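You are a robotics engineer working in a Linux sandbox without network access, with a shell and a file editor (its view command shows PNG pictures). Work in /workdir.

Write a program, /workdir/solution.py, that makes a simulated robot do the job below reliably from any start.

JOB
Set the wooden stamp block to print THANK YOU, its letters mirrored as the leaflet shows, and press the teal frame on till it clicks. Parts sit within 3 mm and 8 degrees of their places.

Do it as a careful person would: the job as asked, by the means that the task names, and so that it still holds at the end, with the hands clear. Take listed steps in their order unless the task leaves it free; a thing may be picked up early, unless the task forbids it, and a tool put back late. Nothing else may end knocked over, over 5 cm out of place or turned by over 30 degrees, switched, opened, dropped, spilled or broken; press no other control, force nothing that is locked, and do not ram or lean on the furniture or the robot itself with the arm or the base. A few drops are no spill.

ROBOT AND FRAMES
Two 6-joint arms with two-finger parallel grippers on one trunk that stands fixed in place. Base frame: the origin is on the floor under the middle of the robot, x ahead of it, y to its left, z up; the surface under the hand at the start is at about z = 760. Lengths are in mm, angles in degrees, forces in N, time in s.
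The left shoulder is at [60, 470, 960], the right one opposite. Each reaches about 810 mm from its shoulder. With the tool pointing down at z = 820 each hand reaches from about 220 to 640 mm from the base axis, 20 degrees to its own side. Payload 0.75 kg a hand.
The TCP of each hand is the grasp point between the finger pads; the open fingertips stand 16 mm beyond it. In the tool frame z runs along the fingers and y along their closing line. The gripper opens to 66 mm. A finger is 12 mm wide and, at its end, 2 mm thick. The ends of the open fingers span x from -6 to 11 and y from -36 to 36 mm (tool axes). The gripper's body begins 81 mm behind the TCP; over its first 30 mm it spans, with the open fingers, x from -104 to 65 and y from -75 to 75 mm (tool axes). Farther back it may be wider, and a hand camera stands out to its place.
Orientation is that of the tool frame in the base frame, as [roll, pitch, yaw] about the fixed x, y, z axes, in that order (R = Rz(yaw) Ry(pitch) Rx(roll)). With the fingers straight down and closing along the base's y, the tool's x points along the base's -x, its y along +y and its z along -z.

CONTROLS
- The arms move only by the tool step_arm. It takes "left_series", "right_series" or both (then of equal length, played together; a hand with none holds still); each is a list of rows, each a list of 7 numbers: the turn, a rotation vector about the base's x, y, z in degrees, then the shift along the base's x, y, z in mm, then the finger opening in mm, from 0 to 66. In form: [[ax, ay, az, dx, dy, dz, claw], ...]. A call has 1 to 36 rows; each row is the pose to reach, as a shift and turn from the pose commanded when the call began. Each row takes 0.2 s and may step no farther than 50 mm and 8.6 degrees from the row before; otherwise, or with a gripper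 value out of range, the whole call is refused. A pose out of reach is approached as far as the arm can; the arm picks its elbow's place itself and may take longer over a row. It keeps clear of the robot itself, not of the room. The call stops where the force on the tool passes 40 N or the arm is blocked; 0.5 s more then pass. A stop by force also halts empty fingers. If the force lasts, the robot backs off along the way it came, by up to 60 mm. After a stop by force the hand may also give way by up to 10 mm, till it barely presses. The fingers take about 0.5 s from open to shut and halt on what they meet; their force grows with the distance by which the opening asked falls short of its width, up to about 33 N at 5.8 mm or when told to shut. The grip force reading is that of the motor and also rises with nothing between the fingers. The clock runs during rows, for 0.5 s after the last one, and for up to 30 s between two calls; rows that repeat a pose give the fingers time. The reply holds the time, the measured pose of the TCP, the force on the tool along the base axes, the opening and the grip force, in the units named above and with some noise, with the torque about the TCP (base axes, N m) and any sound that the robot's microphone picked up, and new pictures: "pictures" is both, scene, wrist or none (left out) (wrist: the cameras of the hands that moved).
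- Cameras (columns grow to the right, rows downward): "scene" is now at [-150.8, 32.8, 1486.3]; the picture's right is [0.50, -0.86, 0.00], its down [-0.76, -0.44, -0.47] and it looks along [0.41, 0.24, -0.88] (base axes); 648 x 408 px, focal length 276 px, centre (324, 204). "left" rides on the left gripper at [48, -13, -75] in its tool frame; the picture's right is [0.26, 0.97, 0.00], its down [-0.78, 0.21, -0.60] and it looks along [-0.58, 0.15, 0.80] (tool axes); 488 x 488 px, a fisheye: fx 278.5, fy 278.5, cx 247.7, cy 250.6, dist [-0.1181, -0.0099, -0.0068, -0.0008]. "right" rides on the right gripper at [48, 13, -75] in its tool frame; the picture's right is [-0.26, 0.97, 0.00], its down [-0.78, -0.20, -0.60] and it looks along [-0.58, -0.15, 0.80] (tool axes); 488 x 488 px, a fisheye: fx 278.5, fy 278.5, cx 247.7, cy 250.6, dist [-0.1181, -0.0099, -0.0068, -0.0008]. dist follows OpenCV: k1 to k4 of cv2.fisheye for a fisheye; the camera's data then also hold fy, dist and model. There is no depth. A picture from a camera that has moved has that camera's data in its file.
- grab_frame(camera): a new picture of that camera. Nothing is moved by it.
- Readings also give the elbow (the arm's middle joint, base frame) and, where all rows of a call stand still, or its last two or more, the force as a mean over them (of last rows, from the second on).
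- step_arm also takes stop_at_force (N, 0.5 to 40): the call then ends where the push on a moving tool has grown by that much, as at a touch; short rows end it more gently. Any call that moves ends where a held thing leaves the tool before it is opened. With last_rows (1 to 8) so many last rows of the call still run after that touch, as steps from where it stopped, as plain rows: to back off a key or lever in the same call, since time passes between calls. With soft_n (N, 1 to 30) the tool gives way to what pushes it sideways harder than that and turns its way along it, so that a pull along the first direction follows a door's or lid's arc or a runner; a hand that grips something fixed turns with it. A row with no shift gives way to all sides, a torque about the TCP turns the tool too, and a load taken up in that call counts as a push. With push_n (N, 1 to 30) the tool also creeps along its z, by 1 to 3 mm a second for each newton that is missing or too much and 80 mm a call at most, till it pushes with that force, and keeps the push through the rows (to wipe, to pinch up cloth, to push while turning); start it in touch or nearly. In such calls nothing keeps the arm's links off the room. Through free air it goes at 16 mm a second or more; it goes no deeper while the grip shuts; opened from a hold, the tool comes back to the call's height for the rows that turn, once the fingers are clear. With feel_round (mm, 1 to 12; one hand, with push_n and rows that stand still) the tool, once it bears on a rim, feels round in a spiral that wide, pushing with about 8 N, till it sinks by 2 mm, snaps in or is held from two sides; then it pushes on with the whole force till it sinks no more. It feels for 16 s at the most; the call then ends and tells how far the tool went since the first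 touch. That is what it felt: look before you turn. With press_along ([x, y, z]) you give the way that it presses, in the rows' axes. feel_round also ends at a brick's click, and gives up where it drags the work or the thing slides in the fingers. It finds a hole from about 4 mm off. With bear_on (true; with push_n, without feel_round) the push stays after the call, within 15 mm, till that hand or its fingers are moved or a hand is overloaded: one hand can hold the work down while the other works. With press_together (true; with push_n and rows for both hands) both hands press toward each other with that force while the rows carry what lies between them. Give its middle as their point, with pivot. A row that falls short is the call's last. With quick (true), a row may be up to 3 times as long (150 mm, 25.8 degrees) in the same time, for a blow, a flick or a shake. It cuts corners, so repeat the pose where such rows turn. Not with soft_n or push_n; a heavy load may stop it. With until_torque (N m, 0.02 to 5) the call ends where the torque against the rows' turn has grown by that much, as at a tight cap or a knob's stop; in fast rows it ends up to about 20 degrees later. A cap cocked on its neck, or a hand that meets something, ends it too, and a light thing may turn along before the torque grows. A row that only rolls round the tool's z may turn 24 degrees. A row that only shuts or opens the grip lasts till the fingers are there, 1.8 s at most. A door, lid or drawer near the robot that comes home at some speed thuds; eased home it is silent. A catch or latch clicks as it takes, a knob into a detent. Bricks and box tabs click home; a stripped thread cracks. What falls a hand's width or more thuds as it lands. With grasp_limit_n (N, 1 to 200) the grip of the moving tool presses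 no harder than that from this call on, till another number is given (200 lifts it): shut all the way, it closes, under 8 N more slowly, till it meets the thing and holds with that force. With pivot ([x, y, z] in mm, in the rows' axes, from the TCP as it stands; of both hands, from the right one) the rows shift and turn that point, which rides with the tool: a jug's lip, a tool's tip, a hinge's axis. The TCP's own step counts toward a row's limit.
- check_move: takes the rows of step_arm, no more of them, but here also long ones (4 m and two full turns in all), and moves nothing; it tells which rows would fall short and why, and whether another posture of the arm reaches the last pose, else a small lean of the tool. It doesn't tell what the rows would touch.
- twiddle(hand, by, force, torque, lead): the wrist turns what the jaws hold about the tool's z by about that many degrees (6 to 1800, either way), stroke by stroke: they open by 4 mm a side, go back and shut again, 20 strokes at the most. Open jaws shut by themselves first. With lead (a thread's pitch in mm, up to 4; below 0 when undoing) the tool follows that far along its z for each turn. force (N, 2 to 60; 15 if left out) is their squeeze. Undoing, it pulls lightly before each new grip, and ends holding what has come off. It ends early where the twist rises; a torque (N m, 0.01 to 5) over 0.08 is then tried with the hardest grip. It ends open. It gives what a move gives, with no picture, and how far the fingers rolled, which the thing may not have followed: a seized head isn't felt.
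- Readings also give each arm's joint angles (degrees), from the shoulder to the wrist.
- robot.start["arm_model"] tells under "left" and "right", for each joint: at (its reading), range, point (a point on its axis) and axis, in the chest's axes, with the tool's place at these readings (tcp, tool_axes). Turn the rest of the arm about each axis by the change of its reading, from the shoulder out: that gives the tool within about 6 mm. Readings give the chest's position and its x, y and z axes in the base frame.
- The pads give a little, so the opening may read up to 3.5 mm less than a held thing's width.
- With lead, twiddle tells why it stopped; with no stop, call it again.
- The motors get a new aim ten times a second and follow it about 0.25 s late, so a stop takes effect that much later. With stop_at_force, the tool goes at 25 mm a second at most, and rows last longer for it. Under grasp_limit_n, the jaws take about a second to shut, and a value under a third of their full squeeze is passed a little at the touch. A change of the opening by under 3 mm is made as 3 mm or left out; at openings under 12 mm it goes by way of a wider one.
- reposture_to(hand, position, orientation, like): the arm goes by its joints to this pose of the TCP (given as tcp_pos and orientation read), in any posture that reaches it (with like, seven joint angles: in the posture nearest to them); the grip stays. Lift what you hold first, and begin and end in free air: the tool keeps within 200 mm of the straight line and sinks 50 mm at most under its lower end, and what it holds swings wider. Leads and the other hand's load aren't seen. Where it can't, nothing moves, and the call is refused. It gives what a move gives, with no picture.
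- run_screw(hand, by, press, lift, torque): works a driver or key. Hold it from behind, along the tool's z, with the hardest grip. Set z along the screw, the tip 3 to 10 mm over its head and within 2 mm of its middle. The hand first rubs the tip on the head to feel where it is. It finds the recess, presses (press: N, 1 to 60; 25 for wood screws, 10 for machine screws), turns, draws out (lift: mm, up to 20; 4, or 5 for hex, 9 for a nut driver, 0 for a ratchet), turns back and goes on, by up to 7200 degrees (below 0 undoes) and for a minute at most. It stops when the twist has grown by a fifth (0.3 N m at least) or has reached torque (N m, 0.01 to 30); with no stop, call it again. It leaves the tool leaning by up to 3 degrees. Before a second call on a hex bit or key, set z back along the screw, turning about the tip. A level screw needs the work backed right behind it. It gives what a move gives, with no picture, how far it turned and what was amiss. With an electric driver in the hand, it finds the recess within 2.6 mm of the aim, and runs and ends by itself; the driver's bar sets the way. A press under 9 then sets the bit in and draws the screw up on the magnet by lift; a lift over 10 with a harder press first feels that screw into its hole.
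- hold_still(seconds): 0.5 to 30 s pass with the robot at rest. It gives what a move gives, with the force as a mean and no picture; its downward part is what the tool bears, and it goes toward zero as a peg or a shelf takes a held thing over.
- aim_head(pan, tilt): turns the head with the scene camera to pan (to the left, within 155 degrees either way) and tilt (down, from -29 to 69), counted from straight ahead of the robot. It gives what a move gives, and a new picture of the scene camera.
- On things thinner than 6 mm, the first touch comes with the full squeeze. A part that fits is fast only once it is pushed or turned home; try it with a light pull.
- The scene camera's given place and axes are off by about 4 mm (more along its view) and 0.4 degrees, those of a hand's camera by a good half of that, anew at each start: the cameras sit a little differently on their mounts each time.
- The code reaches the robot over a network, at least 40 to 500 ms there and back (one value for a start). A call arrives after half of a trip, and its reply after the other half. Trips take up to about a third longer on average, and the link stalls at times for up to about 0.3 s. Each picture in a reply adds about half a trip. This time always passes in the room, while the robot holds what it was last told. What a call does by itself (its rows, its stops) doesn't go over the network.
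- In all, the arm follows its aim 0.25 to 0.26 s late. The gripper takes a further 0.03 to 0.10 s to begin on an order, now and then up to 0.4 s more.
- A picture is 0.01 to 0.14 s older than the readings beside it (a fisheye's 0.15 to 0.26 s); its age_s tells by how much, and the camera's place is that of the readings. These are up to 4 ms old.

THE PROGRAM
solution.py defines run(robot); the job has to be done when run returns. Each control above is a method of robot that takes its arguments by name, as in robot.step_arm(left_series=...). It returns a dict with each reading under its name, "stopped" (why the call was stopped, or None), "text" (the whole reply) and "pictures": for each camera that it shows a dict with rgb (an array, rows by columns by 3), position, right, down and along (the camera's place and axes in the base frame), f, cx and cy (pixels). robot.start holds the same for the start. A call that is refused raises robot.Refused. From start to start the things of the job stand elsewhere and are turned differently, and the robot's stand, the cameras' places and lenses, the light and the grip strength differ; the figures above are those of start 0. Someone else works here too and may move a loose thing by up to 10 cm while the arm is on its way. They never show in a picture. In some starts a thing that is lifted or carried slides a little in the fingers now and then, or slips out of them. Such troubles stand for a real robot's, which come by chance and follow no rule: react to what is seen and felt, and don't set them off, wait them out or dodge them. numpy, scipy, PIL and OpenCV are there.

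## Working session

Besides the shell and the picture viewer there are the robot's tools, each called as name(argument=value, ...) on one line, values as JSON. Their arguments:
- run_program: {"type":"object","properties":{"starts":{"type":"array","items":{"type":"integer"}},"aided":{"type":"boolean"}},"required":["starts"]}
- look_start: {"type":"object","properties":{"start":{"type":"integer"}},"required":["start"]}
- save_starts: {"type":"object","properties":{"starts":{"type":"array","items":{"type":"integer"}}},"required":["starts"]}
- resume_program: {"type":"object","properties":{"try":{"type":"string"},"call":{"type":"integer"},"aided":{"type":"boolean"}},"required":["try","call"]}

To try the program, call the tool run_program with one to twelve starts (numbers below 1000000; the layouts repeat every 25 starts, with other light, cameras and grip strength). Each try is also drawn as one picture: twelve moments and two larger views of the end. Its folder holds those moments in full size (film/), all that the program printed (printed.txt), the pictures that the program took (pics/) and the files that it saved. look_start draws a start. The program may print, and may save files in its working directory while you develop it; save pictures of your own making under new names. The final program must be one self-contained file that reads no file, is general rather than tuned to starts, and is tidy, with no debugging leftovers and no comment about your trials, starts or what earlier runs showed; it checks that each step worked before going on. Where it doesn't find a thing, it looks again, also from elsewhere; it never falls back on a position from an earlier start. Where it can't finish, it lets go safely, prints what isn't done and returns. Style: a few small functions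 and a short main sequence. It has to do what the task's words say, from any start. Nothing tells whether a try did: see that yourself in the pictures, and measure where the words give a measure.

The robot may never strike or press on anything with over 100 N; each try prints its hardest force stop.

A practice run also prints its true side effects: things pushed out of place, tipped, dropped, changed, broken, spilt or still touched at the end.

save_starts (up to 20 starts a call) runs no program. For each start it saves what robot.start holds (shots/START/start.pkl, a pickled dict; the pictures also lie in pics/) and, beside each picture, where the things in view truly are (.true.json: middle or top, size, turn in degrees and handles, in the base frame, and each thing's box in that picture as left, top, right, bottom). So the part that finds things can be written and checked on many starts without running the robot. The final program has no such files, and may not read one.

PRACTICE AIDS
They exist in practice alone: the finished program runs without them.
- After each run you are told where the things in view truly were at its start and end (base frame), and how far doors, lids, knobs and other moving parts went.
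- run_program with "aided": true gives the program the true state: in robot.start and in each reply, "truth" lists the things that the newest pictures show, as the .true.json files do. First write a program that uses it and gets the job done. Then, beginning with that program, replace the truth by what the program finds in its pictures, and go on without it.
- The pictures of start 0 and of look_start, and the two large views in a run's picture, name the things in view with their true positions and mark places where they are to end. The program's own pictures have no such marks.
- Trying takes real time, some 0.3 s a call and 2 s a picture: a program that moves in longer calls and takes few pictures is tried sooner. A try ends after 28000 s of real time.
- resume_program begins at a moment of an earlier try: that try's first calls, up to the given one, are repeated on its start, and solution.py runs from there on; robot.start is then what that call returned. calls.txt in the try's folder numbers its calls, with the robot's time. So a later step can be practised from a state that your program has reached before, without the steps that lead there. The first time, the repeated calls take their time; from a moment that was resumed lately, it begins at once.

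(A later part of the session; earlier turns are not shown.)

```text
truly, parts that move: scalloped lunch box front wall turns from 0 (shut) to 90 (open) degrees: 71.9 at the start, 71.9 to 71.9 on the way, 71.9 at the end; scalloped lunch box right front flap turns from 0 (shut) to 90 (open) degrees: 82.6 at the start, 82.6 to 82.6 on the way, 82.6 at the end; scalloped lunch box right wall turns from 0 (shut) to 90 (open) degrees: 69.4 at the start, 69.4 to 69.4 on the way, 69.4 at the end; scalloped lunch box left front flap turns from 0 (shut) to 90 (open) degrees: 82.5 at the start, 82.5 to 82.5 on the way, 82.5 at the end; scalloped lunch box left wall turns from 0 (shut) to 90 (open) degrees: 69 at the start, 69 to 69 on the way, 69 at the end; scalloped lunch box back wall turns from 0 (shut) to 90 (open) degrees: 57.3 at the start, 57.3 to 57.3 on the way, 57.3 at the end
Mishap: N does not sit in its pocket.
Mishap: N was not where it had been.
Mishap: N was not where it had been.
Mishap: N was not where it had been.
Mishap: N was not where it had been.
Mishap: N was not where it had been.
Mishap: N was not where it had been.
Mishap: N was not where it had been.
Mishap: N was not where it had been.
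Mishap: N was not where it had been.
Mishap: N was not where it had been.
Mishap: N was not where it had been.
Mishap: N was not where it had been.
Mishap: N was not where it had been.
Mishap: N was not where it had been.
Mishap: N was not where it had been.
Mishap: N was not where it had been.
Mishap: N was not where it had been.
Mishap: N was not where it had been.
Mishap: N was not where it had been.
Not done: these letters are not set: N K Y O U
Not done: the frame is not pressed on.

start 445: the program ran to its end; ended at 948 s after 525 calls; force stops 0; side effects: none; picture: runs/037_start445/film.png
truly, at the start (base frame, mm): wooden stamp block middle [476.0, 155.0, 772.0], turned 33.0 degrees; letter a block middle [470.0, 22.0, 776.0], turned -90.0 degrees; letter h block middle [470.0, -26.0, 776.0], turned -90.0 degrees; letter k block middle [470.0, -74.0, 776.0], turned -90.0 degrees; letter n block middle [470.0, -122.0, 776.0], turned -90.0 degrees; letter o block middle [420.0, 22.0, 776.0], turned -90.0 degrees; letter t block middle [420.0, -26.0, 776.0], turned -90.0 degrees; letter u block middle [420.0, -74.0, 776.0], turned -90.0 degrees; letter y block middle [420.0, -122.0, 776.0], turned -90.0 degrees; teal keeper frame middle [453.0, 406.0, 772.0], turned -112.0 degrees; green type tray middle [445.0, -50.0, 765.0], turned -90.0 degrees; scalloped lunch box front wall middle [363.0, -452.0, 913.0], turned to 71.9 degrees (shut 0.0, open 90.0); scalloped lunch box right front flap middle [272.0, -487.0, 899.0], turned to 82.6 degrees (shut 0.0, open 90.0); scalloped lunch box left front flap middle [456.0, -479.0, 900.0], turned to 82.5 degrees (shut 0.0, open 90.0); scalloped lunch box right wall middle [265.0, -529.0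, 845.0], turned to 69.4 degrees (shut 0.0, open 90.0)
truly, at the end (base frame, mm): wooden stamp block middle [477.0, 154.0, 772.0], turned 32.0 degrees; letter a block middle [463.0, 176.0, 790.0], turned 32.0 degrees; letter k block middle [427.0, 153.0, 790.0], turned 32.0 degrees; letter n block middle [445.0, 164.0, 790.0], turned 32.0 degrees; letter o block middle [491.0, 132.0, 790.0], turned 32.0 degrees; letter t block middle [498.0, 198.0, 790.0], turned 32.0 degrees; letter u block middle [472.0, 121.0, 790.0], turned 32.0 degrees; letter y block middle [508.0, 143.0, 790.0], turned 32.0 degrees; teal keeper frame middle [477.0, 154.0, 788.0], turned 32.0 degrees; scalloped lunch box front wall middle [363.0, -452.0, 913.0], turned to 71.9 degrees (shut 0.0, open 90.0); scalloped lunch box right front flap middle [272.0, -487.0, 899.0], turned to 82.6 degrees (shut 0.0, open 90.0); scalloped lunch box middle [365.0, -503.0, 820.0], turned -178.0 degrees; scalloped lunch box right wall middle [265.0, -529.0, 845.0], turned to 69.4 degrees (shut 0.0, open 90.0); scalloped lunch box left wall middle [468.0, -521.0, 845.0], turned to 69.0 degrees (shut 0.0, open 90.0); green type tray middle [445.0, -50.0, 765.0], turned -90.0 degrees; rubber stamp middle [605.0, -395.0, 799.0], turned -82.0 degrees
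truly, parts that move: scalloped lunch box front wall turns from 0 (shut) to 90 (open) degrees: 71.9 at the start, 71.9 to 71.9 on the way, 71.9 at the end; scalloped lunch box right front flap turns from 0 (shut) to 90 (open) degrees: 82.6 at the start, 82.6 to 82.6 on the way, 82.6 at the end; scalloped lunch box left front flap turns from 0 (shut) to 90 (open) degrees: 82.5 at the start, 82.5 to 82.5 on the way, 82.5 at the end; scalloped lunch box right wall turns from 0 (shut) to 90 (open) degrees: 69.4 at the start, 69.4 to 69.4 on the way, 69.4 at the end; scalloped lunch box left wall turns from 0 (shut) to 90 (open) degrees: 69 at the start, 69 to 69 on the way, 69 at the end
Mishap: T was not where it had been.
Mishap: U has slid in the fingers.
The frame has clicked home.

start 446: the program ran to its end; ended at 697 s after 402 calls; force stops 0; side effects: none; picture: runs/037_start446/film.png
truly, at the start (base frame, mm): wooden stamp block middle [436.0, 110.0, 772.0], turned -35.0 degrees; letter a block middle [475.0, -69.0, 776.0], turned -91.0 degrees; letter h block middle [474.0, -117.0, 776.0], turned -91.0 degrees; letter k block middle [473.0, -165.0, 776.0], turned -91.0 degrees; letter n block middle [471.0, -213.0, 776.0], turned -91.0 degrees; letter o block middle [425.0, -68.0, 776.0], turned -91.0 degrees; letter t block middle [424.0, -116.0, 776.0], turned -91.0 degrees; letter u block middle [423.0, -164.0, 776.0], turned -91.0 degrees; letter y block middle [421.0, -212.0, 776.0], turned -91.0 degrees; teal keeper frame middle [427.0, 307.0, 772.0], turned -151.0 degrees; green type tray middle [448.0, -141.0, 765.0], turned -91.0 degrees; scalloped lunch box front wall middle [363.0, -552.0, 913.0], turned to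 71.9 degrees (shut 0.0, open 90.0); scalloped lunch box left front flap middle [456.0, -579.0, 900.0], turned to 82.5 degrees (shut 0.0, open 90.0); scalloped lunch box right front flap middle [272.0, -587.0, 899.0], turned to 82.6 degrees (shut 0.0, open 90.0); scalloped lunch box middle [365.0, -603.0, 820.0], turned -178.0 degrees; rubber stamp middle [605.0, -495.0, 799.0], turned -82.0 degrees
truly, at the end (base frame, mm): wooden stamp block middle [434.0, 110.0, 772.0], turned -37.0 degrees; letter a block middle [449.0, 131.0, 790.0], turned -36.0 degrees; letter k block middle [416.0, 156.0, 790.0], turned -37.0 degrees; letter n block middle [433.0, 144.0, 790.0], turned -36.0 degrees; letter o block middle [419.0, 89.0, 790.0], turned -36.0 degrees; letter t block middle [483.0, 106.0, 790.0], turned -36.0 degrees; letter u block middle [402.0, 102.0, 790.0], turned -36.0 degrees; letter y block middle [436.0, 77.0, 790.0], turned -36.0 degrees; teal keeper frame middle [434.0, 110.0, 788.0], turned 143.0 degrees; green type tray middle [448.0, -141.0, 765.0], turned -91.0 degrees; scalloped lunch box front wall middle [363.0, -552.0, 913.0], turned to 71.9 degrees (shut 0.0, open 90.0); scalloped lunch box right front flap middle [272.0, -587.0, 899.0], turned to 82.6 degrees (shut 0.0, open 90.0); scalloped lunch box middle [365.0, -603.0, 820.0], turned -178.0 degrees; scalloped lunch box right wall middle [265.0, -629.0, 845.0], turned to 69.4 degrees (shut 0.0, open 90.0); rubber stamp middle [605.0, -495.0, 799.0], turned -82.0 degrees; scalloped lunch box left back flap middle [462.0, -691.0, 794.0], turned to 77.5 degrees (shut 0.0, open 90.0)
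truly, parts that move: scalloped lunch box front wall turns from 0 (shut) to 90 (open) degrees: 71.9 at the start, 71.9 to 71.9 on the way, 71.9 at the end; scalloped lunch box left front flap turns from 0 (shut) to 90 (open) degrees: 82.5 at the start, 82.5 to 82.5 on the way, 82.5 at the end; scalloped lunch box right front flap turns from 0 (shut) to 90 (open) degrees: 82.6 at the start, 82.6 to 82.6 on the way, 82.6 at the end; scalloped lunch box right wall turns from 0 (shut) to 90 (open) degrees: 69.4 at the start, 69.4 to 69.4 on the way, 69.4 at the end; scalloped lunch box left wall turns from 0 (shut) to 90 (open) degrees: 69 at the start, 69 to 69 on the way, 69 at the end; scalloped lunch box left back flap turns from 0 (shut) to 90 (open) degrees: 77.5 at the start, 77.5 to 77.5 on the way, 77.5 at the end
The frame has clicked home.

start 447: the program ran to its end; ended at 917 s after 455 calls; force stops 0; side effects: none; picture: runs/037_start447/film.png
truly, at the start (base frame, mm): wooden stamp block middle [480.0, 151.0, 772.0], turned 161.0 degrees; letter a block middle [470.0, 22.0, 776.0], turned -90.0 degrees; letter h block middle [470.0, -26.0, 776.0], turned -90.0 degrees; letter k block middle [470.0, -74.0, 776.0], turned -90.0 degrees; letter n block middle [470.0, -122.0, 776.0], turned -90.0 degrees; letter o block middle [420.0, 22.0, 776.0], turned -90.0 degrees; letter t block middle [420.0, -26.0, 776.0], turned -90.0 degrees; letter u block middle [420.0, -74.0, 776.0], turned -90.0 degrees; letter y block middle [420.0, -122.0, 776.0], turned -90.0 degrees; teal keeper frame middle [385.0, 364.0, 770.0], turned 77.0 degrees; green type tray middle [445.0, -50.0, 765.0], turned -90.0 degrees; scalloped lunch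 box front wall middle [363.0, -452.0, 913.0], turned to 71.9 degrees (shut 0.0, open 90.0); scalloped lunch box right front flap middle [272.0, -487.0, 899.0], turned to 82.6 degrees (shut 0.0, open 90.0); scalloped lunch box left front flap middle [457.0, -479.0, 900.0], turned to 82.5 degrees (shut 0.0, open 90.0)
truly, at the end (base frame, mm): wooden stamp block middle [482.0, 150.0, 772.0], turned 161.0 degrees; letter a block middle [490.0, 174.0, 790.0], turned -18.0 degrees; letter h block middle [510.0, 168.0, 790.0], turned -19.0 degrees; letter k block middle [450.0, 188.0, 790.0], turned -19.0 degrees; letter n block middle [470.0, 181.0, 790.0], turned -19.0 degrees; letter o block middle [474.0, 125.0, 790.0], turned -19.0 degrees; letter t block middle [530.0, 161.0, 790.0], turned -19.0 degrees; letter u block middle [454.0, 132.0, 790.0], turned -19.0 degrees; letter y block middle [493.0, 118.0, 790.0], turned -19.0 degrees; teal keeper frame middle [482.0, 150.0, 788.0], turned 161.0 degrees; scalloped lunch box front wall middle [363.0, -452.0, 913.0], turned to 71.9 degrees (shut 0.0, open 90.0); scalloped lunch box right front flap middle [272.0, -487.0, 899.0], turned to 82.6 degrees (shut 0.0, open 90.0); scalloped lunch box middle [365.0, -503.0, 820.0], turned -178.0 degrees; scalloped lunch box right wall middle [265.0, -529.0, 845.0], turned to 69.4 degrees (shut 0.0, open 90.0); scalloped lunch box left wall middle [468.0, -521.0, 845.0], turned to 69.0 degrees (shut 0.0, open 90.0); green type tray middle [445.0, -50.0, 765.0], turned -90.0 degrees
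truly, parts that move: scalloped lunch box front wall turns from 0 (shut) to 90 (open) degrees: 71.9 at the start, 71.9 to 71.9 on the way, 71.9 at the end; scalloped lunch box right front flap turns from 0 (shut) to 90 (open) degrees: 82.6 at the start, 82.6 to 82.6 on the way, 82.6 at the end; scalloped lunch box left front flap turns from 0 (shut) to 90 (open) degrees: 82.5 at the start, 82.5 to 82.5 on the way, 82.5 at the end; scalloped lunch box right wall turns from 0 (shut) to 90 (open) degrees: 69.4 at the start, 69.4 to 69.4 on the way, 69.4 at the end; scalloped lunch box left wall turns from 0 (shut) to 90 (open) degrees: 69 at the start, 69 to 69 on the way, 69 at the end
Mishap: O was not where it had been.
The frame has clicked home.

start 448: the program ran to its end; ended at 760 s after 427 calls; force stops 0; side effects: none; picture: runs/037_start448/film.png
truly, at the start (base frame, mm): wooden stamp block middle [445.0, 85.0, 772.0], turned -106.0 degrees; letter a block middle [474.0, -73.0, 776.0], turned -94.0 degrees; letter h block middle [471.0, -121.0, 776.0], turned -94.0 degrees; letter k block middle [468.0, -169.0, 776.0], turned -94.0 degrees; letter n block middle [465.0, -217.0, 776.0], turned -94.0 degrees; letter o block middle [425.0, -70.0, 776.0], turned -94.0 degrees; letter t block middle [421.0, -118.0, 776.0], turned -94.0 degrees; letter u block middle [418.0, -166.0, 776.0], turned -94.0 degrees; letter y block middle [415.0, -214.0, 776.0], turned -94.0 degrees; teal keeper frame middle [457.0, 252.0, 772.0], turned 111.0 degrees; green type tray middle [445.0, -144.0, 765.0], turned -94.0 degrees; scalloped lunch box front wall middle [363.0, -552.0, 913.0], turned to 71.9 degrees (shut 0.0, open 90.0);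 scalloped lunch box left front flap middle [456.0, -579.0, 900.0], turned to 82.5 degrees (shut 0.0, open 90.0); scalloped lunch box right front flap middle [272.0, -587.0, 899.0], turned to 82.6 degrees (shut 0.0, open 90.0); scalloped lunch box middle [365.0, -603.0, 820.0], turned -178.0 degrees; rubber stamp middle [605.0, -495.0, 799.0], turned -82.0 degrees
truly, at the end (base frame, mm): wooden stamp block middle [438.0, 92.0, 772.0], turned -105.0 degrees; letter a block middle [463.0, 85.0, 790.0], turned -105.0 degrees; letter h block middle [457.0, 65.0, 790.0], turned -105.0 degrees; letter k block middle [474.0, 125.0, 790.0], turned -105.0 degrees; letter n block middle [468.0, 105.0, 790.0], turned -105.0 degrees; letter o block middle [413.0, 99.0, 790.0], turned -105.0 degrees; letter t block middle [452.0, 45.0, 790.0], turned -105.0 degrees; letter u block middle [418.0, 119.0, 790.0], turned -105.0 degrees; letter y block middle [407.0, 78.0, 790.0], turned -105.0 degrees; teal keeper frame middle [438.0, 92.0, 788.0], turned 75.0 degrees; green type tray middle [445.0, -144.0, 765.0], turned -94.0 degrees; scalloped lunch box front wall middle [363.0, -552.0, 913.0], turned to 71.9 degrees (shut 0.0, open 90.0); scalloped lunch box right front flap middle [272.0, -587.0, 899.0], turned to 82.6 degrees (shut 0.0, open 90.0); scalloped lunch box left front flap middle [456.0, -579.0, 900.0], turned to 82.5 degrees (shut 0.0, open 90.0); scalloped lunch box middle [365.0, -603.0, 820.0], turned -178.0 degrees; scalloped lunch box right wall middle [265.0, -629.0, 845.0], turned to 69.4 degrees (shut 0.0, open 90.0)
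truly, parts that move: scalloped lunch box front wall turns from 0 (shut) to 90 (open) degrees: 71.9 at the start, 71.9 to 71.9 on the way, 71.9 at the end; scalloped lunch box left front flap turns from 0 (shut) to 90 (open) degrees: 82.5 at the start, 82.5 to 82.5 on the way, 82.5 at the end; scalloped lunch box right front flap turns from 0 (shut) to 90 (open) degrees: 82.6 at the start, 82.6 to 82.6 on the way, 82.6 at the end; scalloped lunch box right wall turns from 0 (shut) to 90 (open) degrees: 69.4 at the start, 69.4 to 69.4 on the way, 69.4 at the end; scalloped lunch box left wall turns from 0 (shut) to 90 (open) degrees: 69 at the start, 69 to 69 on the way, 69 at the end
The frame has clicked home.

start 449: the program ran to its end; ended at 728 s after 408 calls; force stops 0; side effects: none; picture: runs/037_start449/film.png
truly, at the start (base frame, mm): wooden stamp block middle [479.0, 176.0, 772.0], turned -129.0 degrees; letter a block middle [472.0, 19.0, 776.0], turned -90.0 degrees; letter h block middle [473.0, -29.0, 776.0], turned -90.0 degrees; letter k block middle [473.0, -77.0, 776.0], turned -90.0 degrees; letter n block middle [473.0, -125.0, 776.0], turned -90.0 degrees; letter o block middle [422.0, 19.0, 776.0], turned -90.0 degrees; letter t block middle [423.0, -29.0, 776.0], turned -90.0 degrees; letter u block middle [423.0, -77.0, 776.0], turned -90.0 degrees; letter y block middle [423.0, -125.0, 776.0], turned -90.0 degrees; teal keeper frame middle [370.0, 403.0, 770.0], turned 7.0 degrees; green type tray middle [448.0, -53.0, 765.0], turned -90.0 degrees; scalloped lunch box front wall middle [363.0, -452.0, 913.0], turned to 71.9 degrees (shut 0.0, open 90.0); scalloped lunch box right front flap middle [272.0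, -487.0, 899.0], turned to 82.6 degrees (shut 0.0, open 90.0)
truly, at the end (base frame, mm): wooden stamp block middle [478.0, 176.0, 772.0], turned -129.0 degrees; letter a block middle [498.0, 160.0, 790.0], turned -129.0 degrees; letter k block middle [524.0, 192.0, 790.0], turned -129.0 degrees; letter n block middle [511.0, 176.0, 790.0], turned -129.0 degrees; letter o block middle [457.0, 193.0, 790.0], turned -129.0 degrees; letter u block middle [471.0, 209.0, 790.0], turned -129.0 degrees; letter y block middle [444.0, 176.0, 790.0], turned -129.0 degrees; teal keeper frame middle [478.0, 176.0, 788.0], turned -129.0 degrees; scalloped lunch box front wall middle [363.0, -452.0, 913.0], turned to 71.9 degrees (shut 0.0, open 90.0); scalloped lunch box right front flap middle [272.0, -487.0, 899.0], turned to 82.6 degrees (shut 0.0, open 90.0); scalloped lunch box middle [365.0, -503.0, 820.0], turned -178.0 degrees; scalloped lunch box right wall middle [265.0, -529.0, 845.0], turned to 69.4 degrees (shut 0.0, open 90.0); scalloped lunch box left wall middle [468.0, -521.0, 845.0], turned to 69.0 degrees (shut 0.0, open 90.0); green type tray middle [448.0, -53.0, 765.0], turned -90.0 degrees; rubber stamp middle [605.0, -395.0, 799.0], turned -82.0 degrees; scalloped lunch box back wall middle [369.0, -604.0, 770.0], turned to 57.3 degrees (shut 0.0, open 90.0)
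truly, parts that move: scalloped lunch box front wall turns from 0 (shut) to 90 (open) degrees: 71.9 at the start, 71.9 to 71.9 on the way, 71.9 at the end; scalloped lunch box right front flap turns from 0 (shut) to 90 (open) degrees: 82.6 at the start, 82.6 to 82.6 on the way, 82.6 at the end; scalloped lunch box left front flap turns from 0 (shut) to 90 (open) degrees: 82.5 at the start, 82.5 to 82.5 on the way, 82.5 at the end; scalloped lunch box right wall turns from 0 (shut) to 90 (open) degrees: 69.4 at the start, 69.4 to 69.4 on the way, 69.4 at the end; scalloped lunch box left wall turns from 0 (shut) to 90 (open) degrees: 69 at the start, 69 to 69 on the way, 69 at the end; scalloped lunch box back wall turns from 0 (shut) to 90 (open) degrees: 57.3 at the start, 57.3 to 57.3 on the way, 57.3 at the end
The frame has clicked home.
```

```bash
cd /workdir; ls; ls runs | tail -20; cat runs/037_start444/printed.txt; wc -l solution.py; cat runs/037_start444/calls.txt | tail -120
```

```text
__pycache__
dev
pics
runs
shots
solution.py
src
start0
036_start330
036_start331
036_start332
036_start333
036_start334
036_start335
036_start336
036_start337
037_start438
037_start439
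037_start440
037_start441
037_start442
037_start443
037_start444
037_start445
037_start446
037_start447
037_start448
037_start449
Mishap: N does not sit in its pocket.
Mishap: N was not where it had been.
Mishap: N was not where it had been.
Mishap: N was not where it had been.
Mishap: N was not where it had been.
Mishap: N was not where it had been.
Mishap: N was not where it had been.
Mishap: N was not where it had been.
Mishap: N was not where it had been.
Mishap: N was not where it had been.
Mishap: N was not where it had been.
Mishap: N was not where it had been.
Mishap: N was not where it had been.
Mishap: N was not where it had been.
Mishap: N was not where it had been.
Mishap: N was not where it had been.
Mishap: N was not where it had been.
Mishap: N was not where it had been.
Mishap: N was not where it had been.
Mishap: N was not where it had been.
Not done: these letters are not set: N K Y O U
Not done: the frame is not pressed on.
1103 solution.py
215 386.3 s step_arm
216 388.0 s step_arm
217 388.1 s grab_frame
218 391.2 s step_arm
219 392.9 s step_arm
220 393.1 s grab_frame
221 396.1 s step_arm
222 397.7 s step_arm
223 397.9 s grab_frame
224 400.8 s step_arm
225 402.4 s step_arm
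226 402.6 s grab_frame
227 405.6 s step_arm
228 407.3 s step_arm
229 407.4 s grab_frame
230 410.5 s step_arm
231 412.2 s step_arm
232 412.3 s grab_frame
233 414.1 s step_arm
234 414.3 s grab_frame
235 417.5 s step_arm
236 419.2 s step_arm
237 419.3 s grab_frame
238 422.4 s step_arm
239 424.1 s step_arm
240 424.2 s grab_frame
241 426.1 s step_arm
242 426.2 s grab_frame
243 429.4 s step_arm
244 431.1 s step_arm
245 431.3 s grab_frame
246 434.4 s step_arm
247 436.0 s step_arm
248 436.2 s grab_frame
249 439.2 s step_arm
250 441.0 s step_arm
251 441.2 s grab_frame
252 444.3 s step_arm
253 445.9 s step_arm
254 446.1 s grab_frame
255 447.9 s step_arm
256 448.1 s grab_frame
257 451.3 s step_arm
258 452.9 s step_arm
259 453.1 s grab_frame
260 456.1 s step_arm
261 458.2 s step_arm
262 458.4 s grab_frame
263 461.4 s step_arm
264 463.0 s step_arm
265 463.2 s grab_frame
266 466.3 s step_arm
267 468.0 s step_arm
268 468.1 s grab_frame
269 470.0 s step_arm
270 470.1 s grab_frame
271 473.3 s step_arm
272 475.0 s step_arm
273 475.1 s grab_frame
274 478.2 s step_arm
275 479.9 s step_arm
276 480.0 s grab_frame
277 482.1 s step_arm
278 482.2 s grab_frame
279 485.4 s step_arm
280 487.1 s step_arm
281 487.3 s grab_frame
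282 490.3 s step_arm
283 492.0 s step_arm
284 492.2 s grab_frame
285 494.0 s step_arm
286 494.2 s grab_frame
287 497.4 s step_arm
288 499.0 s step_arm
289 499.2 s grab_frame
290 502.3 s step_arm
291 503.9 s step_arm
292 504.1 s grab_frame
293 507.1 s step_arm
294 508.8 s step_arm
295 508.9 s grab_frame
296 512.0 s step_arm
297 513.7 s step_arm
298 513.8 s grab_frame
299 516.8 s step_arm
300 518.5 s step_arm
301 518.7 s grab_frame
302 521.8 s step_arm
303 523.4 s step_arm
304 523.6 s grab_frame
305 526.4 s step_arm
306 528.0 s step_arm
307 528.2 s grab_frame
308 531.3 s step_arm
309 532.9 s step_arm
310 533.1 s grab_frame
311 536.1 s step_arm
312 537.7 s step_arm
313 537.9 s grab_frame
314 541.0 s step_arm
315 542.6 s step_arm
316 542.8 s grab_frame
317 545.8 s step_arm
318 547.5 s step_arm
319 547.6 s grab_frame
320 550.5 s step_arm
321 552.1 s step_arm
322 552.3 s grab_frame
323 554.1 s step_arm
324 554.3 s grab_frame
325 557.5 s step_arm
326 559.2 s step_arm
327 559.3 s grab_frame
328 562.4 s step_arm
329 564.0 s step_arm
330 564.2 s grab_frame
331 567.0 s step_arm
332 568.7 s step_arm
333 568.8 s grab_frame
334 571.3 s step_arm
```

View /workdir/src/g_job.py

```text
     1	
     2	# ---------------------------------------------------------------- the bench
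     3	
     4	# The pockets in the leaflet's order, in the block's frame.
     5	POCKETS = {"T": (42, 26), "H": (21, 26), "A": (0, 26), "N": (-21, 26), "K": (-42, 26),
     6	           "Y": (21, -26), "O": (0, -26), "U": (-21, -26)}
     7	SEATS = {name: pose((x, y, -POCKET_DEPTH)) for name, (x, y) in POCKETS.items()}
     8	SYMMETRY = {"H": 180, "N": 180, "O": 90}
     9	# Colour, size, and the heights at which the top may lie.
    10	SLABS = {"block": (is_wood, (118, 88), [BLOCK_HEIGHT]), "frame": (is_teal, (125, 95), [FRAME_HEIGHT, 28, 45, 60]),
    11	         "tray": (is_green, (220, 130), [6])}
    12	PARKING = {"left": (330, 290, 890), "right": (330, -290, 890)}
    13	ROUGH, NEAR, FINE = (6, 6, 5, 2.5, 2.5, 3), (3, 3, 3, 1.5, 1.5, 1.5), (1.2, 1.2, 1.2, 0.7, 0.7, 0.8)
    14	
    15	
    16	class Bench:
    17	    """The two hands, where each thing was last seen, and which letters are set."""
    18	
    19	    def __init__(self, robot):
    20	        self.left, self.right = Hand(robot, "left"), Hand(robot, "right")
    21	        self.at, self.seated, self.frame_rest = {}, {}, None
    22	        scene, middle = View(robot.start["pictures"]["scene"]), np.array([430, 100, TABLE])
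    23	        for name, (test, size, heights) in SLABS.items():
    24	            for place in slabs(scene, middle + heights[0] * UP, 400, test, size)[:1]:
    25	                self.at[name] = nearest_turn(place, -45, 180)
    26	
    27	    def seat(self, name):
    28	        return self.at["block"] @ SEATS[name]
    29	
    30	    def loose(self):
    31	        return [name for name in POCKETS if name not in self.seated]
    32	
    33	    def frame_astray(self):
    34	        """Whether the frame lies away from where it was first taken."""
    35	        return self.frame_rest is not None and norm((self.at["frame"] - self.frame_rest)[:3, 3]) > 30
    36	
    37	    def latched(self):
    38	        sounds = self.left.sounds if self.frame_rest is not None else ""
    39	        return max(sounds.rfind("snap"), sounds.rfind("click")) > sounds.rfind("pop")
    40	
    41	    def use(self, hand):
    42	        """Get the other hand out of this one's way."""
    43	        park(self.left if hand is self.right else self.right)
    44	        return hand
    45	
    46	
    47	def raised(T, height):
    48	    return pose(height * UP) @ T
    49	
    50	
    51	def nearest_turn(T, yaw, period):
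    52	    """T turned by a multiple of period, to come nearest to yaw."""
    53	    return T @ flat(0, 0, 0, round(wrap(yaw - yaw_of(T)) / period) * period)
    54	
    55	
    56	def grip_on(height, turn=0, lean=0):
    57	    """The tool's pose on a thing, with the fingertips this high over its origin."""
    58	    return flat(0, 0, height, turn) @ pose(turn=(0, lean, 0)) @ DOWN @ pose(-TIP)
    59	
    60	
    61	LETTER_GRIP, RIB_GRIP, RIB_OPENING = grip_on(13.5), grip_on(2.5), 14
    62	
    63	
    64	def easy(hand, T):
    65	    """Whether the hand gets to a pose and 45 mm over it with room to spare."""
    66	    joints = [hand.joints_for(raised(T, height)) for height in (0, 45)]
    67	    return all(q is not None and q[1] < 61 and q[2] > 38 and abs(q[5]) < 160 for q in joints)
    68	
    69	
    70	def travel(hand, target, near=4):
    71	    """Go to a pose by way of a height that clears all things."""
    72	    lacking = TABLE + {None: 70, "frame": 84}.get(hand.load, 76) - hand.pose[2, 3]
    73	    if norm(target[:2, 3] - hand.pose[:2, 3]) > 15 and lacking > 0:
    74	        hand.move(raised(hand.pose, lacking + 8))
    75	    hand.settle(target, near)
    76	
    77	
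    78	def park(hand):
    79	    if norm(hand.pose[:3, 3] - PARKING[hand.side]) > 30:
    80	        travel(hand, flat(*PARKING[hand.side], np.clip(yaw_of(hand.pose @ DOWN), -100, 100)) @ DOWN, 20)
    81	
    82	
    83	# ---------------------------------------------------------------- looking
    84	
    85	def lookouts(bench, names, hands):
    86	    """Bring a hand over the last places of these things, then all over the bench."""
    87	    places = [bench.at[name][:2, 3] for name in names if name in bench.at]
    88	    grid = [np.array([x, y]) for x in (320, 480) for y in range(-260, 461, 120)]
    89	    for place in places + sorted(grid, key=lambda p: norm(p - (places + grid)[0]))[:9]:
    90	        hand = min(hands, key=lambda h: norm(place - h.pivots[1, :2]))
    91	        out = place - hand.pivots[1, :2]
    92	        travel(bench.use(hand), flat(*place - unit(out) * max(0, norm(out) - 500), 905) @ DOWN, 15)
    93	        if not hand.load and hand.claw < 66:
    94	            hand.grip(66)
    95	        yield hand, place
    96	
    97	
    98	def without_frame(view):
    99	    """Hide what is teal in a view."""
   100	    teal = np.float32(is_teal(*cv2.GaussianBlur(view.rgb, (0, 0), 1).transpose(2, 0, 1)))
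   101	    view.hidden = np.maximum(view.hidden, cv2.dilate(teal, np.ones((5, 5))))
   102	    return view
   103	
   104	
   105	def clear_view(hand, view=None):
   106	    """The hand's picture, but for its fingers and what they hold."""
   107	    view = (view or hand.look()).behind(hand.parts())
   108	    if hand.load == "frame":
   109	        return without_frame(view)
   110	    return view.behind([put(hand.pose @ hand.held, box(9, 9, 0, LETTER_HEIGHT))]) if hand.load else view
   111	
   112	
   113	def fit_block(bench, view, guess, spread):
   114	    """Fit the block together with the letters that are set in it."""
   115	    shade = view.behind([put(guess @ seat, box(9, 9, 5, LETTER_HEIGHT)) for seat in bench.seated.values()], 2)
   116	    free = view.sample(shade.hidden - view.hidden, view.pixels(put(guess, BLOCK[:, 0]))[None])[0] < 0.5
   117	    letters = [(put(seat, point), *rest) for name, seat in bench.seated.items() for point, *rest in RELIEF[name][::2]]
   118	    return fit(view, guess, np.array([*BLOCK[free], *letters]), spread)
   119	
   120	
   121	def by_colour(view, name, near, yaw=-45):
   122	    """Guesses at the pose of the block or the frame."""
   123	    test, size, heights = SLABS[name]
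   124	    return [nearest_turn(guess, yaw, 180) for height in heights
   125	            for guess in slabs(view, np.r_[near[:2, 3], TABLE + height], 220, test, size)]
   126	
   127	
   128	def find_block(bench, view, last, spread):
   129	    """Fit the block near its last place, or else where its colour shows."""
   130	    place, share = fit_block(bench, view, last, spread)
   131	    guesses = by_colour(view, "block", last, yaw_of(last) if bench.seated else -45) if share < 0.62 else []
   132	    return best([(place, share)] + [fit_block(bench, view, guess, ROUGH) for guess in guesses])
   133	
   134	
   135	def find_frame(view, last):
   136	    """Fit the frame lying flat, or else leaning on the block."""
   137	    guesses = [last, *by_colour(view, "frame", last)]
   138	    place, share = best(fit(view, guess, FRAME, ROUGH) for guess in guesses)
   139	    for guess, turn in product(guesses[:5] if share < 0.7 else [], ((28, 0, 0), (-28, 0, 0), (0, 20, 0), (0, -20, 0))):
   140	        leaning = flat(*guess[:2, 3], TABLE + 33, yaw_of(guess)) @ pose(turn=turn)
   141	        place, share = best([(place, share), fit(view, leaning, FRAME, (8, 8, 5, 5, 5, 4))])
   142	    for shift in (30, -30, 15, -15, 8, -8):
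   143	        place, share = best([(place, share), fit(view, place @ pose((shift, 0, 0)), FRAME, ROUGH)])
   144	    return place, share
   145	
   146	
   147	def sight_slab(bench, view, name, spread):
   148	    """Find the block or the frame in the left hand's view, near its last place or else by its colour."""
   149	    last = bench.at.get(name, flat(*view.camera[:2, 3], TABLE, -45))
   150	    place, share = find_block(bench, view, last, spread) if name == "block" else find_frame(view, last)
   151	    note(name, share=share, T=place)
   152	    if share < (0.46 if name == "block" else 0.62):
   153	        return False
   154	    bench.at[name] = place
   155	    if name == "block" or not bench.frame_astray():
   156	        bench.at[name] = bench.left.level(place)
   157	        view.camera = bench.left.pose @ bench.left.mount
   158	    return True
   159	
   160	
   161	def search_slab(bench, name):
   162	    for hand, _ in lookouts(bench, [name], [bench.left]):
   163	        if sight_slab(bench, clear_view(hand), name, ROUGH):
   164	            return
   165	    raise Trouble(f"the {name} is nowhere to be seen")
   166	
   167	
   168	def sight_letters(bench, hand, around, half):
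   169	    """Note the poses of the loose letters that stand near a place; gives their names."""
   170	    view, found = clear_view(hand), {}
   171	    eye = view.camera[:3, 3]
   172	    for mark in red_marks(view, np.r_[around[:2], TABLE + 26], half):
   173	        higher = mark + (eye - mark) * 19 / (eye - mark)[2]
   174	        if "block" in bench.at and (abs(put(inv(bench.at["block"]), higher)[:2]) < (62, 47)).all():
   175	            mark = higher
   176	        name, (score, guess) = max(read_glyph(view, mark).items(), key=lambda item: item[1][0])
   177	        if score > found.get(name, (0.78,))[0] and name not in bench.seated:
   178	            guesses = [guess @ flat(0, 0, 0, yaw) for yaw in (range(0, 180, 15) if name == "O" else [0])]
   179	            fits = [fit(view, g, LETTERS[name], (2, 2, 4, 2.5, 2.5, 4)) for g in guesses]
   180	            found[name] = score, *best(fits)
   181	    for name, (score, letter, share) in found.items():
   182	        note("letter", name=name, score=score, share=share, T=letter)
   183	        if name in SYMMETRY:
   184	            letter = nearest_turn(letter, yaw_of(bench.at.get(name, bench.at.get("tray", letter))), SYMMETRY[name])
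   185	        if share > 0.55 and norm(letter[:3, 3] - eye) < 170 and len(found) == 1:
   186	            letter = hand.level(letter, 0.5)
   187	        bench.at[name] = flat(*put(letter, (0, 0, 16)) - 16 * UP, yaw_of(letter))
   188	    return list(found)
   189	
   190	
   191	def search_letter(bench, name):
   192	    for hand, place in lookouts(bench, [name, "tray"], [bench.left, bench.right]):
   193	        if name in sight_letters(bench, hand, place, 150):
   194	            return
   195	    raise Trouble(f"the letter {name} is nowhere to be seen")
   196	
   197	
	< truncated lines 198-355 >
   356	            return
   357	        if spread is FINE:
   358	            break
   359	    raise Trouble("the block does not stay in its place")
   360	
   361	
   362	def insert(bench, name):
   363	    """Lower the held letter into its pocket; where it may have landed on the rim, feel for the pocket."""
   364	    hand = bench.left
   365	
   366	    def over(height):
   367	        return bench.seat(name) @ pose(height * UP) @ inv(hand.held)
   368	
   369	    def offset():
   370	        return (inv(bench.seat(name)) @ hand.pose @ hand.held)[:3, 3]
   371	
   372	    def seen_sunk():
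   373	        seen = sight_slab(bench, sight_load(hand), "block", NEAR)
   374	        note("end", T=inv(bench.seat(name)) @ hand.pose @ hand.held)
   375	        return seen and offset()[2] < 3.8 and abs(offset()[1]) < 1.8
   376	
   377	    hover(bench, raised(SEATS[name], 42), 4, ROUGH)
   378	    hand.settle(over(28), 2, speed=8)
   379	    for _ in range(3):
   380	        hover(bench, raised(SEATS[name], 17), 2, FINE)
   381	        hand.move(over(14), speed=4)
   382	        hand.move(over(1), speed=1.8, learn=False)
   383	        if offset()[2] < 3.5 and seen_sunk() and offset()[0] > -1.2:
   384	            return release(bench, hand)
   385	        hand.push(6, feel_round=3)
   386	        if seen_sunk():
   387	            return release(bench, hand)
   388	    raise Trouble(f"{name} does not go into its pocket")
   389	
   390	
   391	# ---------------------------------------------------------------- the job
   392	
   393	def set_letter(bench, name):
   394	    """Put one letter into its pocket and see that it stands there."""
   395	    if not all(easy(bench.left, bench.seat(letter) @ LETTER_GRIP) for letter in bench.loose()):
   396	        draw_block_near(bench)
   397	    if name not in bench.at:
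   398	        search_letter(bench, name)
   399	    if not easy(bench.left, bench.at[name] @ LETTER_GRIP):
   400	        ferry(bench, name)
   401	    pick(bench, bench.left, name, LETTER_GRIP)
   402	    insert(bench, name)
   403	    bench.seated[name] = SEATS[name]
   404	    view = clear_view(bench.left)
   405	    if sight_slab(bench, view, "block", NEAR):
   406	        confirm_seated(bench, view, name)
   407	
   408	
   409	def check_letters(bench):
   410	    """See that all letters stand in their pockets."""
   411	    hand = bench.left
   412	    travel(bench.use(hand), bench.at["block"] @ pose((25, 0, 0)) @ grip_on(60))
   413	    hand.grip(66)
   414	    last, view = bench.at["block"], clear_view(hand)
   415	    if not sight_slab(bench, view, "block", ROUGH):
   416	        search_slab(bench, "block")
   417	    if norm((bench.at["block"] - last)[:3, 3]) > 20:
   418	        raise Trouble("the block was not where it had been")
   419	    for name in POCKETS:
   420	        confirm_seated(bench, view, name)
   421	
   422	
   423	def fetch_frame(bench):
   424	    """Take the frame by its rib and bring it over the block."""
   425	    hand = bench.left
   426	    travel(hand, bench.at["block"] @ grip_on(38), 3)
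   427	    sight_slab(bench, clear_view(hand), "block", NEAR)
   428	    if "frame" not in bench.at:
   429	        search_slab(bench, "frame")
   430	    pick(bench, hand, "frame", RIB_GRIP)
   431	    bench.frame_rest, hand.sounds = bench.at["frame"], ""
   432	    travel(hand, raised(bench.at["block"], 48) @ inv(hand.held))
   433	
   434	
   435	def lay_frame(bench):
   436	    """Line the held frame up lengthwise, just over the letters, and let go of it."""
   437	    hand, middle = bench.left, (bench.seated["T"] + bench.seated["K"])[0, 3] / 2
   438	
   439	    def over(height):
   440	        return bench.at["block"] @ pose((middle, 0, height)) @ inv(hand.held)
   441	
   442	    hand.settle(over(36), 1.5, speed=4)
   443	    sight_under(bench, sight_load(hand), hand.pose @ hand.held, NEAR)
   444	    for play in np.arange(0.35, 1, 0.05):
   445	        hand.move(over(30), speed=3)
   446	        hand.move(over(23), speed=1.5)
   447	        offset = sight_under(bench, sight_load(hand), hand.pose @ hand.held, NEAR)
   448	        if abs(offset[0, 3] - middle) < play and abs(offset[1, 3]) < 1 + play and abs(yaw_of(offset)) < play:
   449	            break
   450	    bench.at["frame"], hand.load = hand.pose @ hand.held, None
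   451	    hand.grip(RIB_OPENING)
   452	
   453	
   454	def round_rib(bench, shift=0):
   455	    """The pose with the fingers round the rib of the laid frame, shifted across the block."""
   456	    return flat(*put(bench.at["frame"], 5 * UP), yaw_of(bench.at["block"])) @ pose((0, shift, 0)) @ grip_on(0)
   457	
   458	
   459	def jog_frame(bench):
   460	    """Nudge the laid frame to and fro; tells whether it has sunk over the letters by its own weight."""
   461	    hand = bench.left
   462	    for _ in range(5):
   463	        offset = sight_laid_frame(bench)
   464	        if put(offset, box(50, 34, 0, 0))[:, 2].max() < 6.5:
   465	            return True
   466	        if abs(turn_of(offset)[1]) > 7:
   467	            break
   468	        reach = math.copysign(hand.opening / 2, offset[1, 3])
   469	        shifts = 0, -offset[1, 3] - reach, -offset[1, 3] + reach, 0
   470	        hand.move(*[round_rib(bench, shift) for shift in shifts], speed=2.5, learn=False)
   471	    return False
   472	
   473	
   474	def press_frame(bench):
   475	    """Press the frame down by its rib, harder by steps, till it clicks."""
   476	    hand = bench.left
   477	    hand.settle(round_rib(bench), 1.5, speed=3)
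   478	    hand.grip(0)
   479	    if not 2 < hand.opening < 7:
   480	        raise Trouble("the frame's rib is not in the fingers")
   481	    for force in (10, 17, 24, 30):
   482	        if not bench.latched():
   483	            hand.push(force)
   484	    hand.push(3)
   485	    release(bench, hand, RIB_OPENING)
   486	    if not bench.latched():
   487	        raise Trouble("the frame has not clicked home")
   488	
   489	
   490	def fit_frame(bench):
   491	    """Lay the frame on till it goes over the letters, then press it home."""
   492	    fetch_frame(bench)
   493	    for _ in range(6):
   494	        lay_frame(bench)
   495	        if jog_frame(bench):
   496	            return press_frame(bench)
   497	        pick(bench, bench.left, "frame", RIB_GRIP)
   498	    raise Trouble("the frame does not go over the letters")
   499	
   500	
   501	def let_go(bench):
   502	    """Leave both hands empty and up."""
   503	    for hand in (bench.left, bench.right):
   504	        if hand.load and hand.opening > (2 if hand.load == "frame" else 9):
   505	            put_down(bench, hand, bench.frame_rest if hand.load == "frame" else free_spot(bench, hand))
   506	        elif hand.claw == 0:
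   507	            release(bench, hand, hand.opening + 10)
   508	
   509	
   510	def next_step(bench):
   511	    """Do what the state of the work calls for; a frame that has gone astray is put back first."""
   512	    let_go(bench)
   513	    if bench.frame_astray():
   514	        pick(bench, bench.left, "frame", RIB_GRIP)
   515	    elif bench.loose():
   516	        if not bench.seated:
   517	            search_slab(bench, "block")
   518	        set_letter(bench, bench.loose()[0])
   519	    else:
   520	        check_letters(bench)
   521	        fit_frame(bench)
   522	
   523	
   524	def withdraw(bench):
   525	    let_go(bench)
   526	    park(bench.left)
   527	
   528	
   529	def works(step, bench):
   530	    """Try a step; tells whether it worked."""
   531	    try:
   532	        step(bench)
   533	    except Trouble as trouble:
   534	        note("trouble", text=str(trouble))
   535	        print(f"Mishap: {trouble}.")
   536	        return False
   537	    return True
   538	
   539	
   540	def run(robot):
   541	    bench, mishaps = Bench(robot), 0
   542	    while not bench.latched() and mishaps < 20:
   543	        mishaps += not works(next_step, bench)
   544	    for _ in range(3):
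   545	        if works(withdraw, bench):
   546	            break
   547	    if bench.loose():
   548	        print("Not done: these letters are not set:", *bench.loose())
   549	    print("The frame has clicked home." if bench.latched() else "Not done: the frame is not pressed on.")
   550	
```

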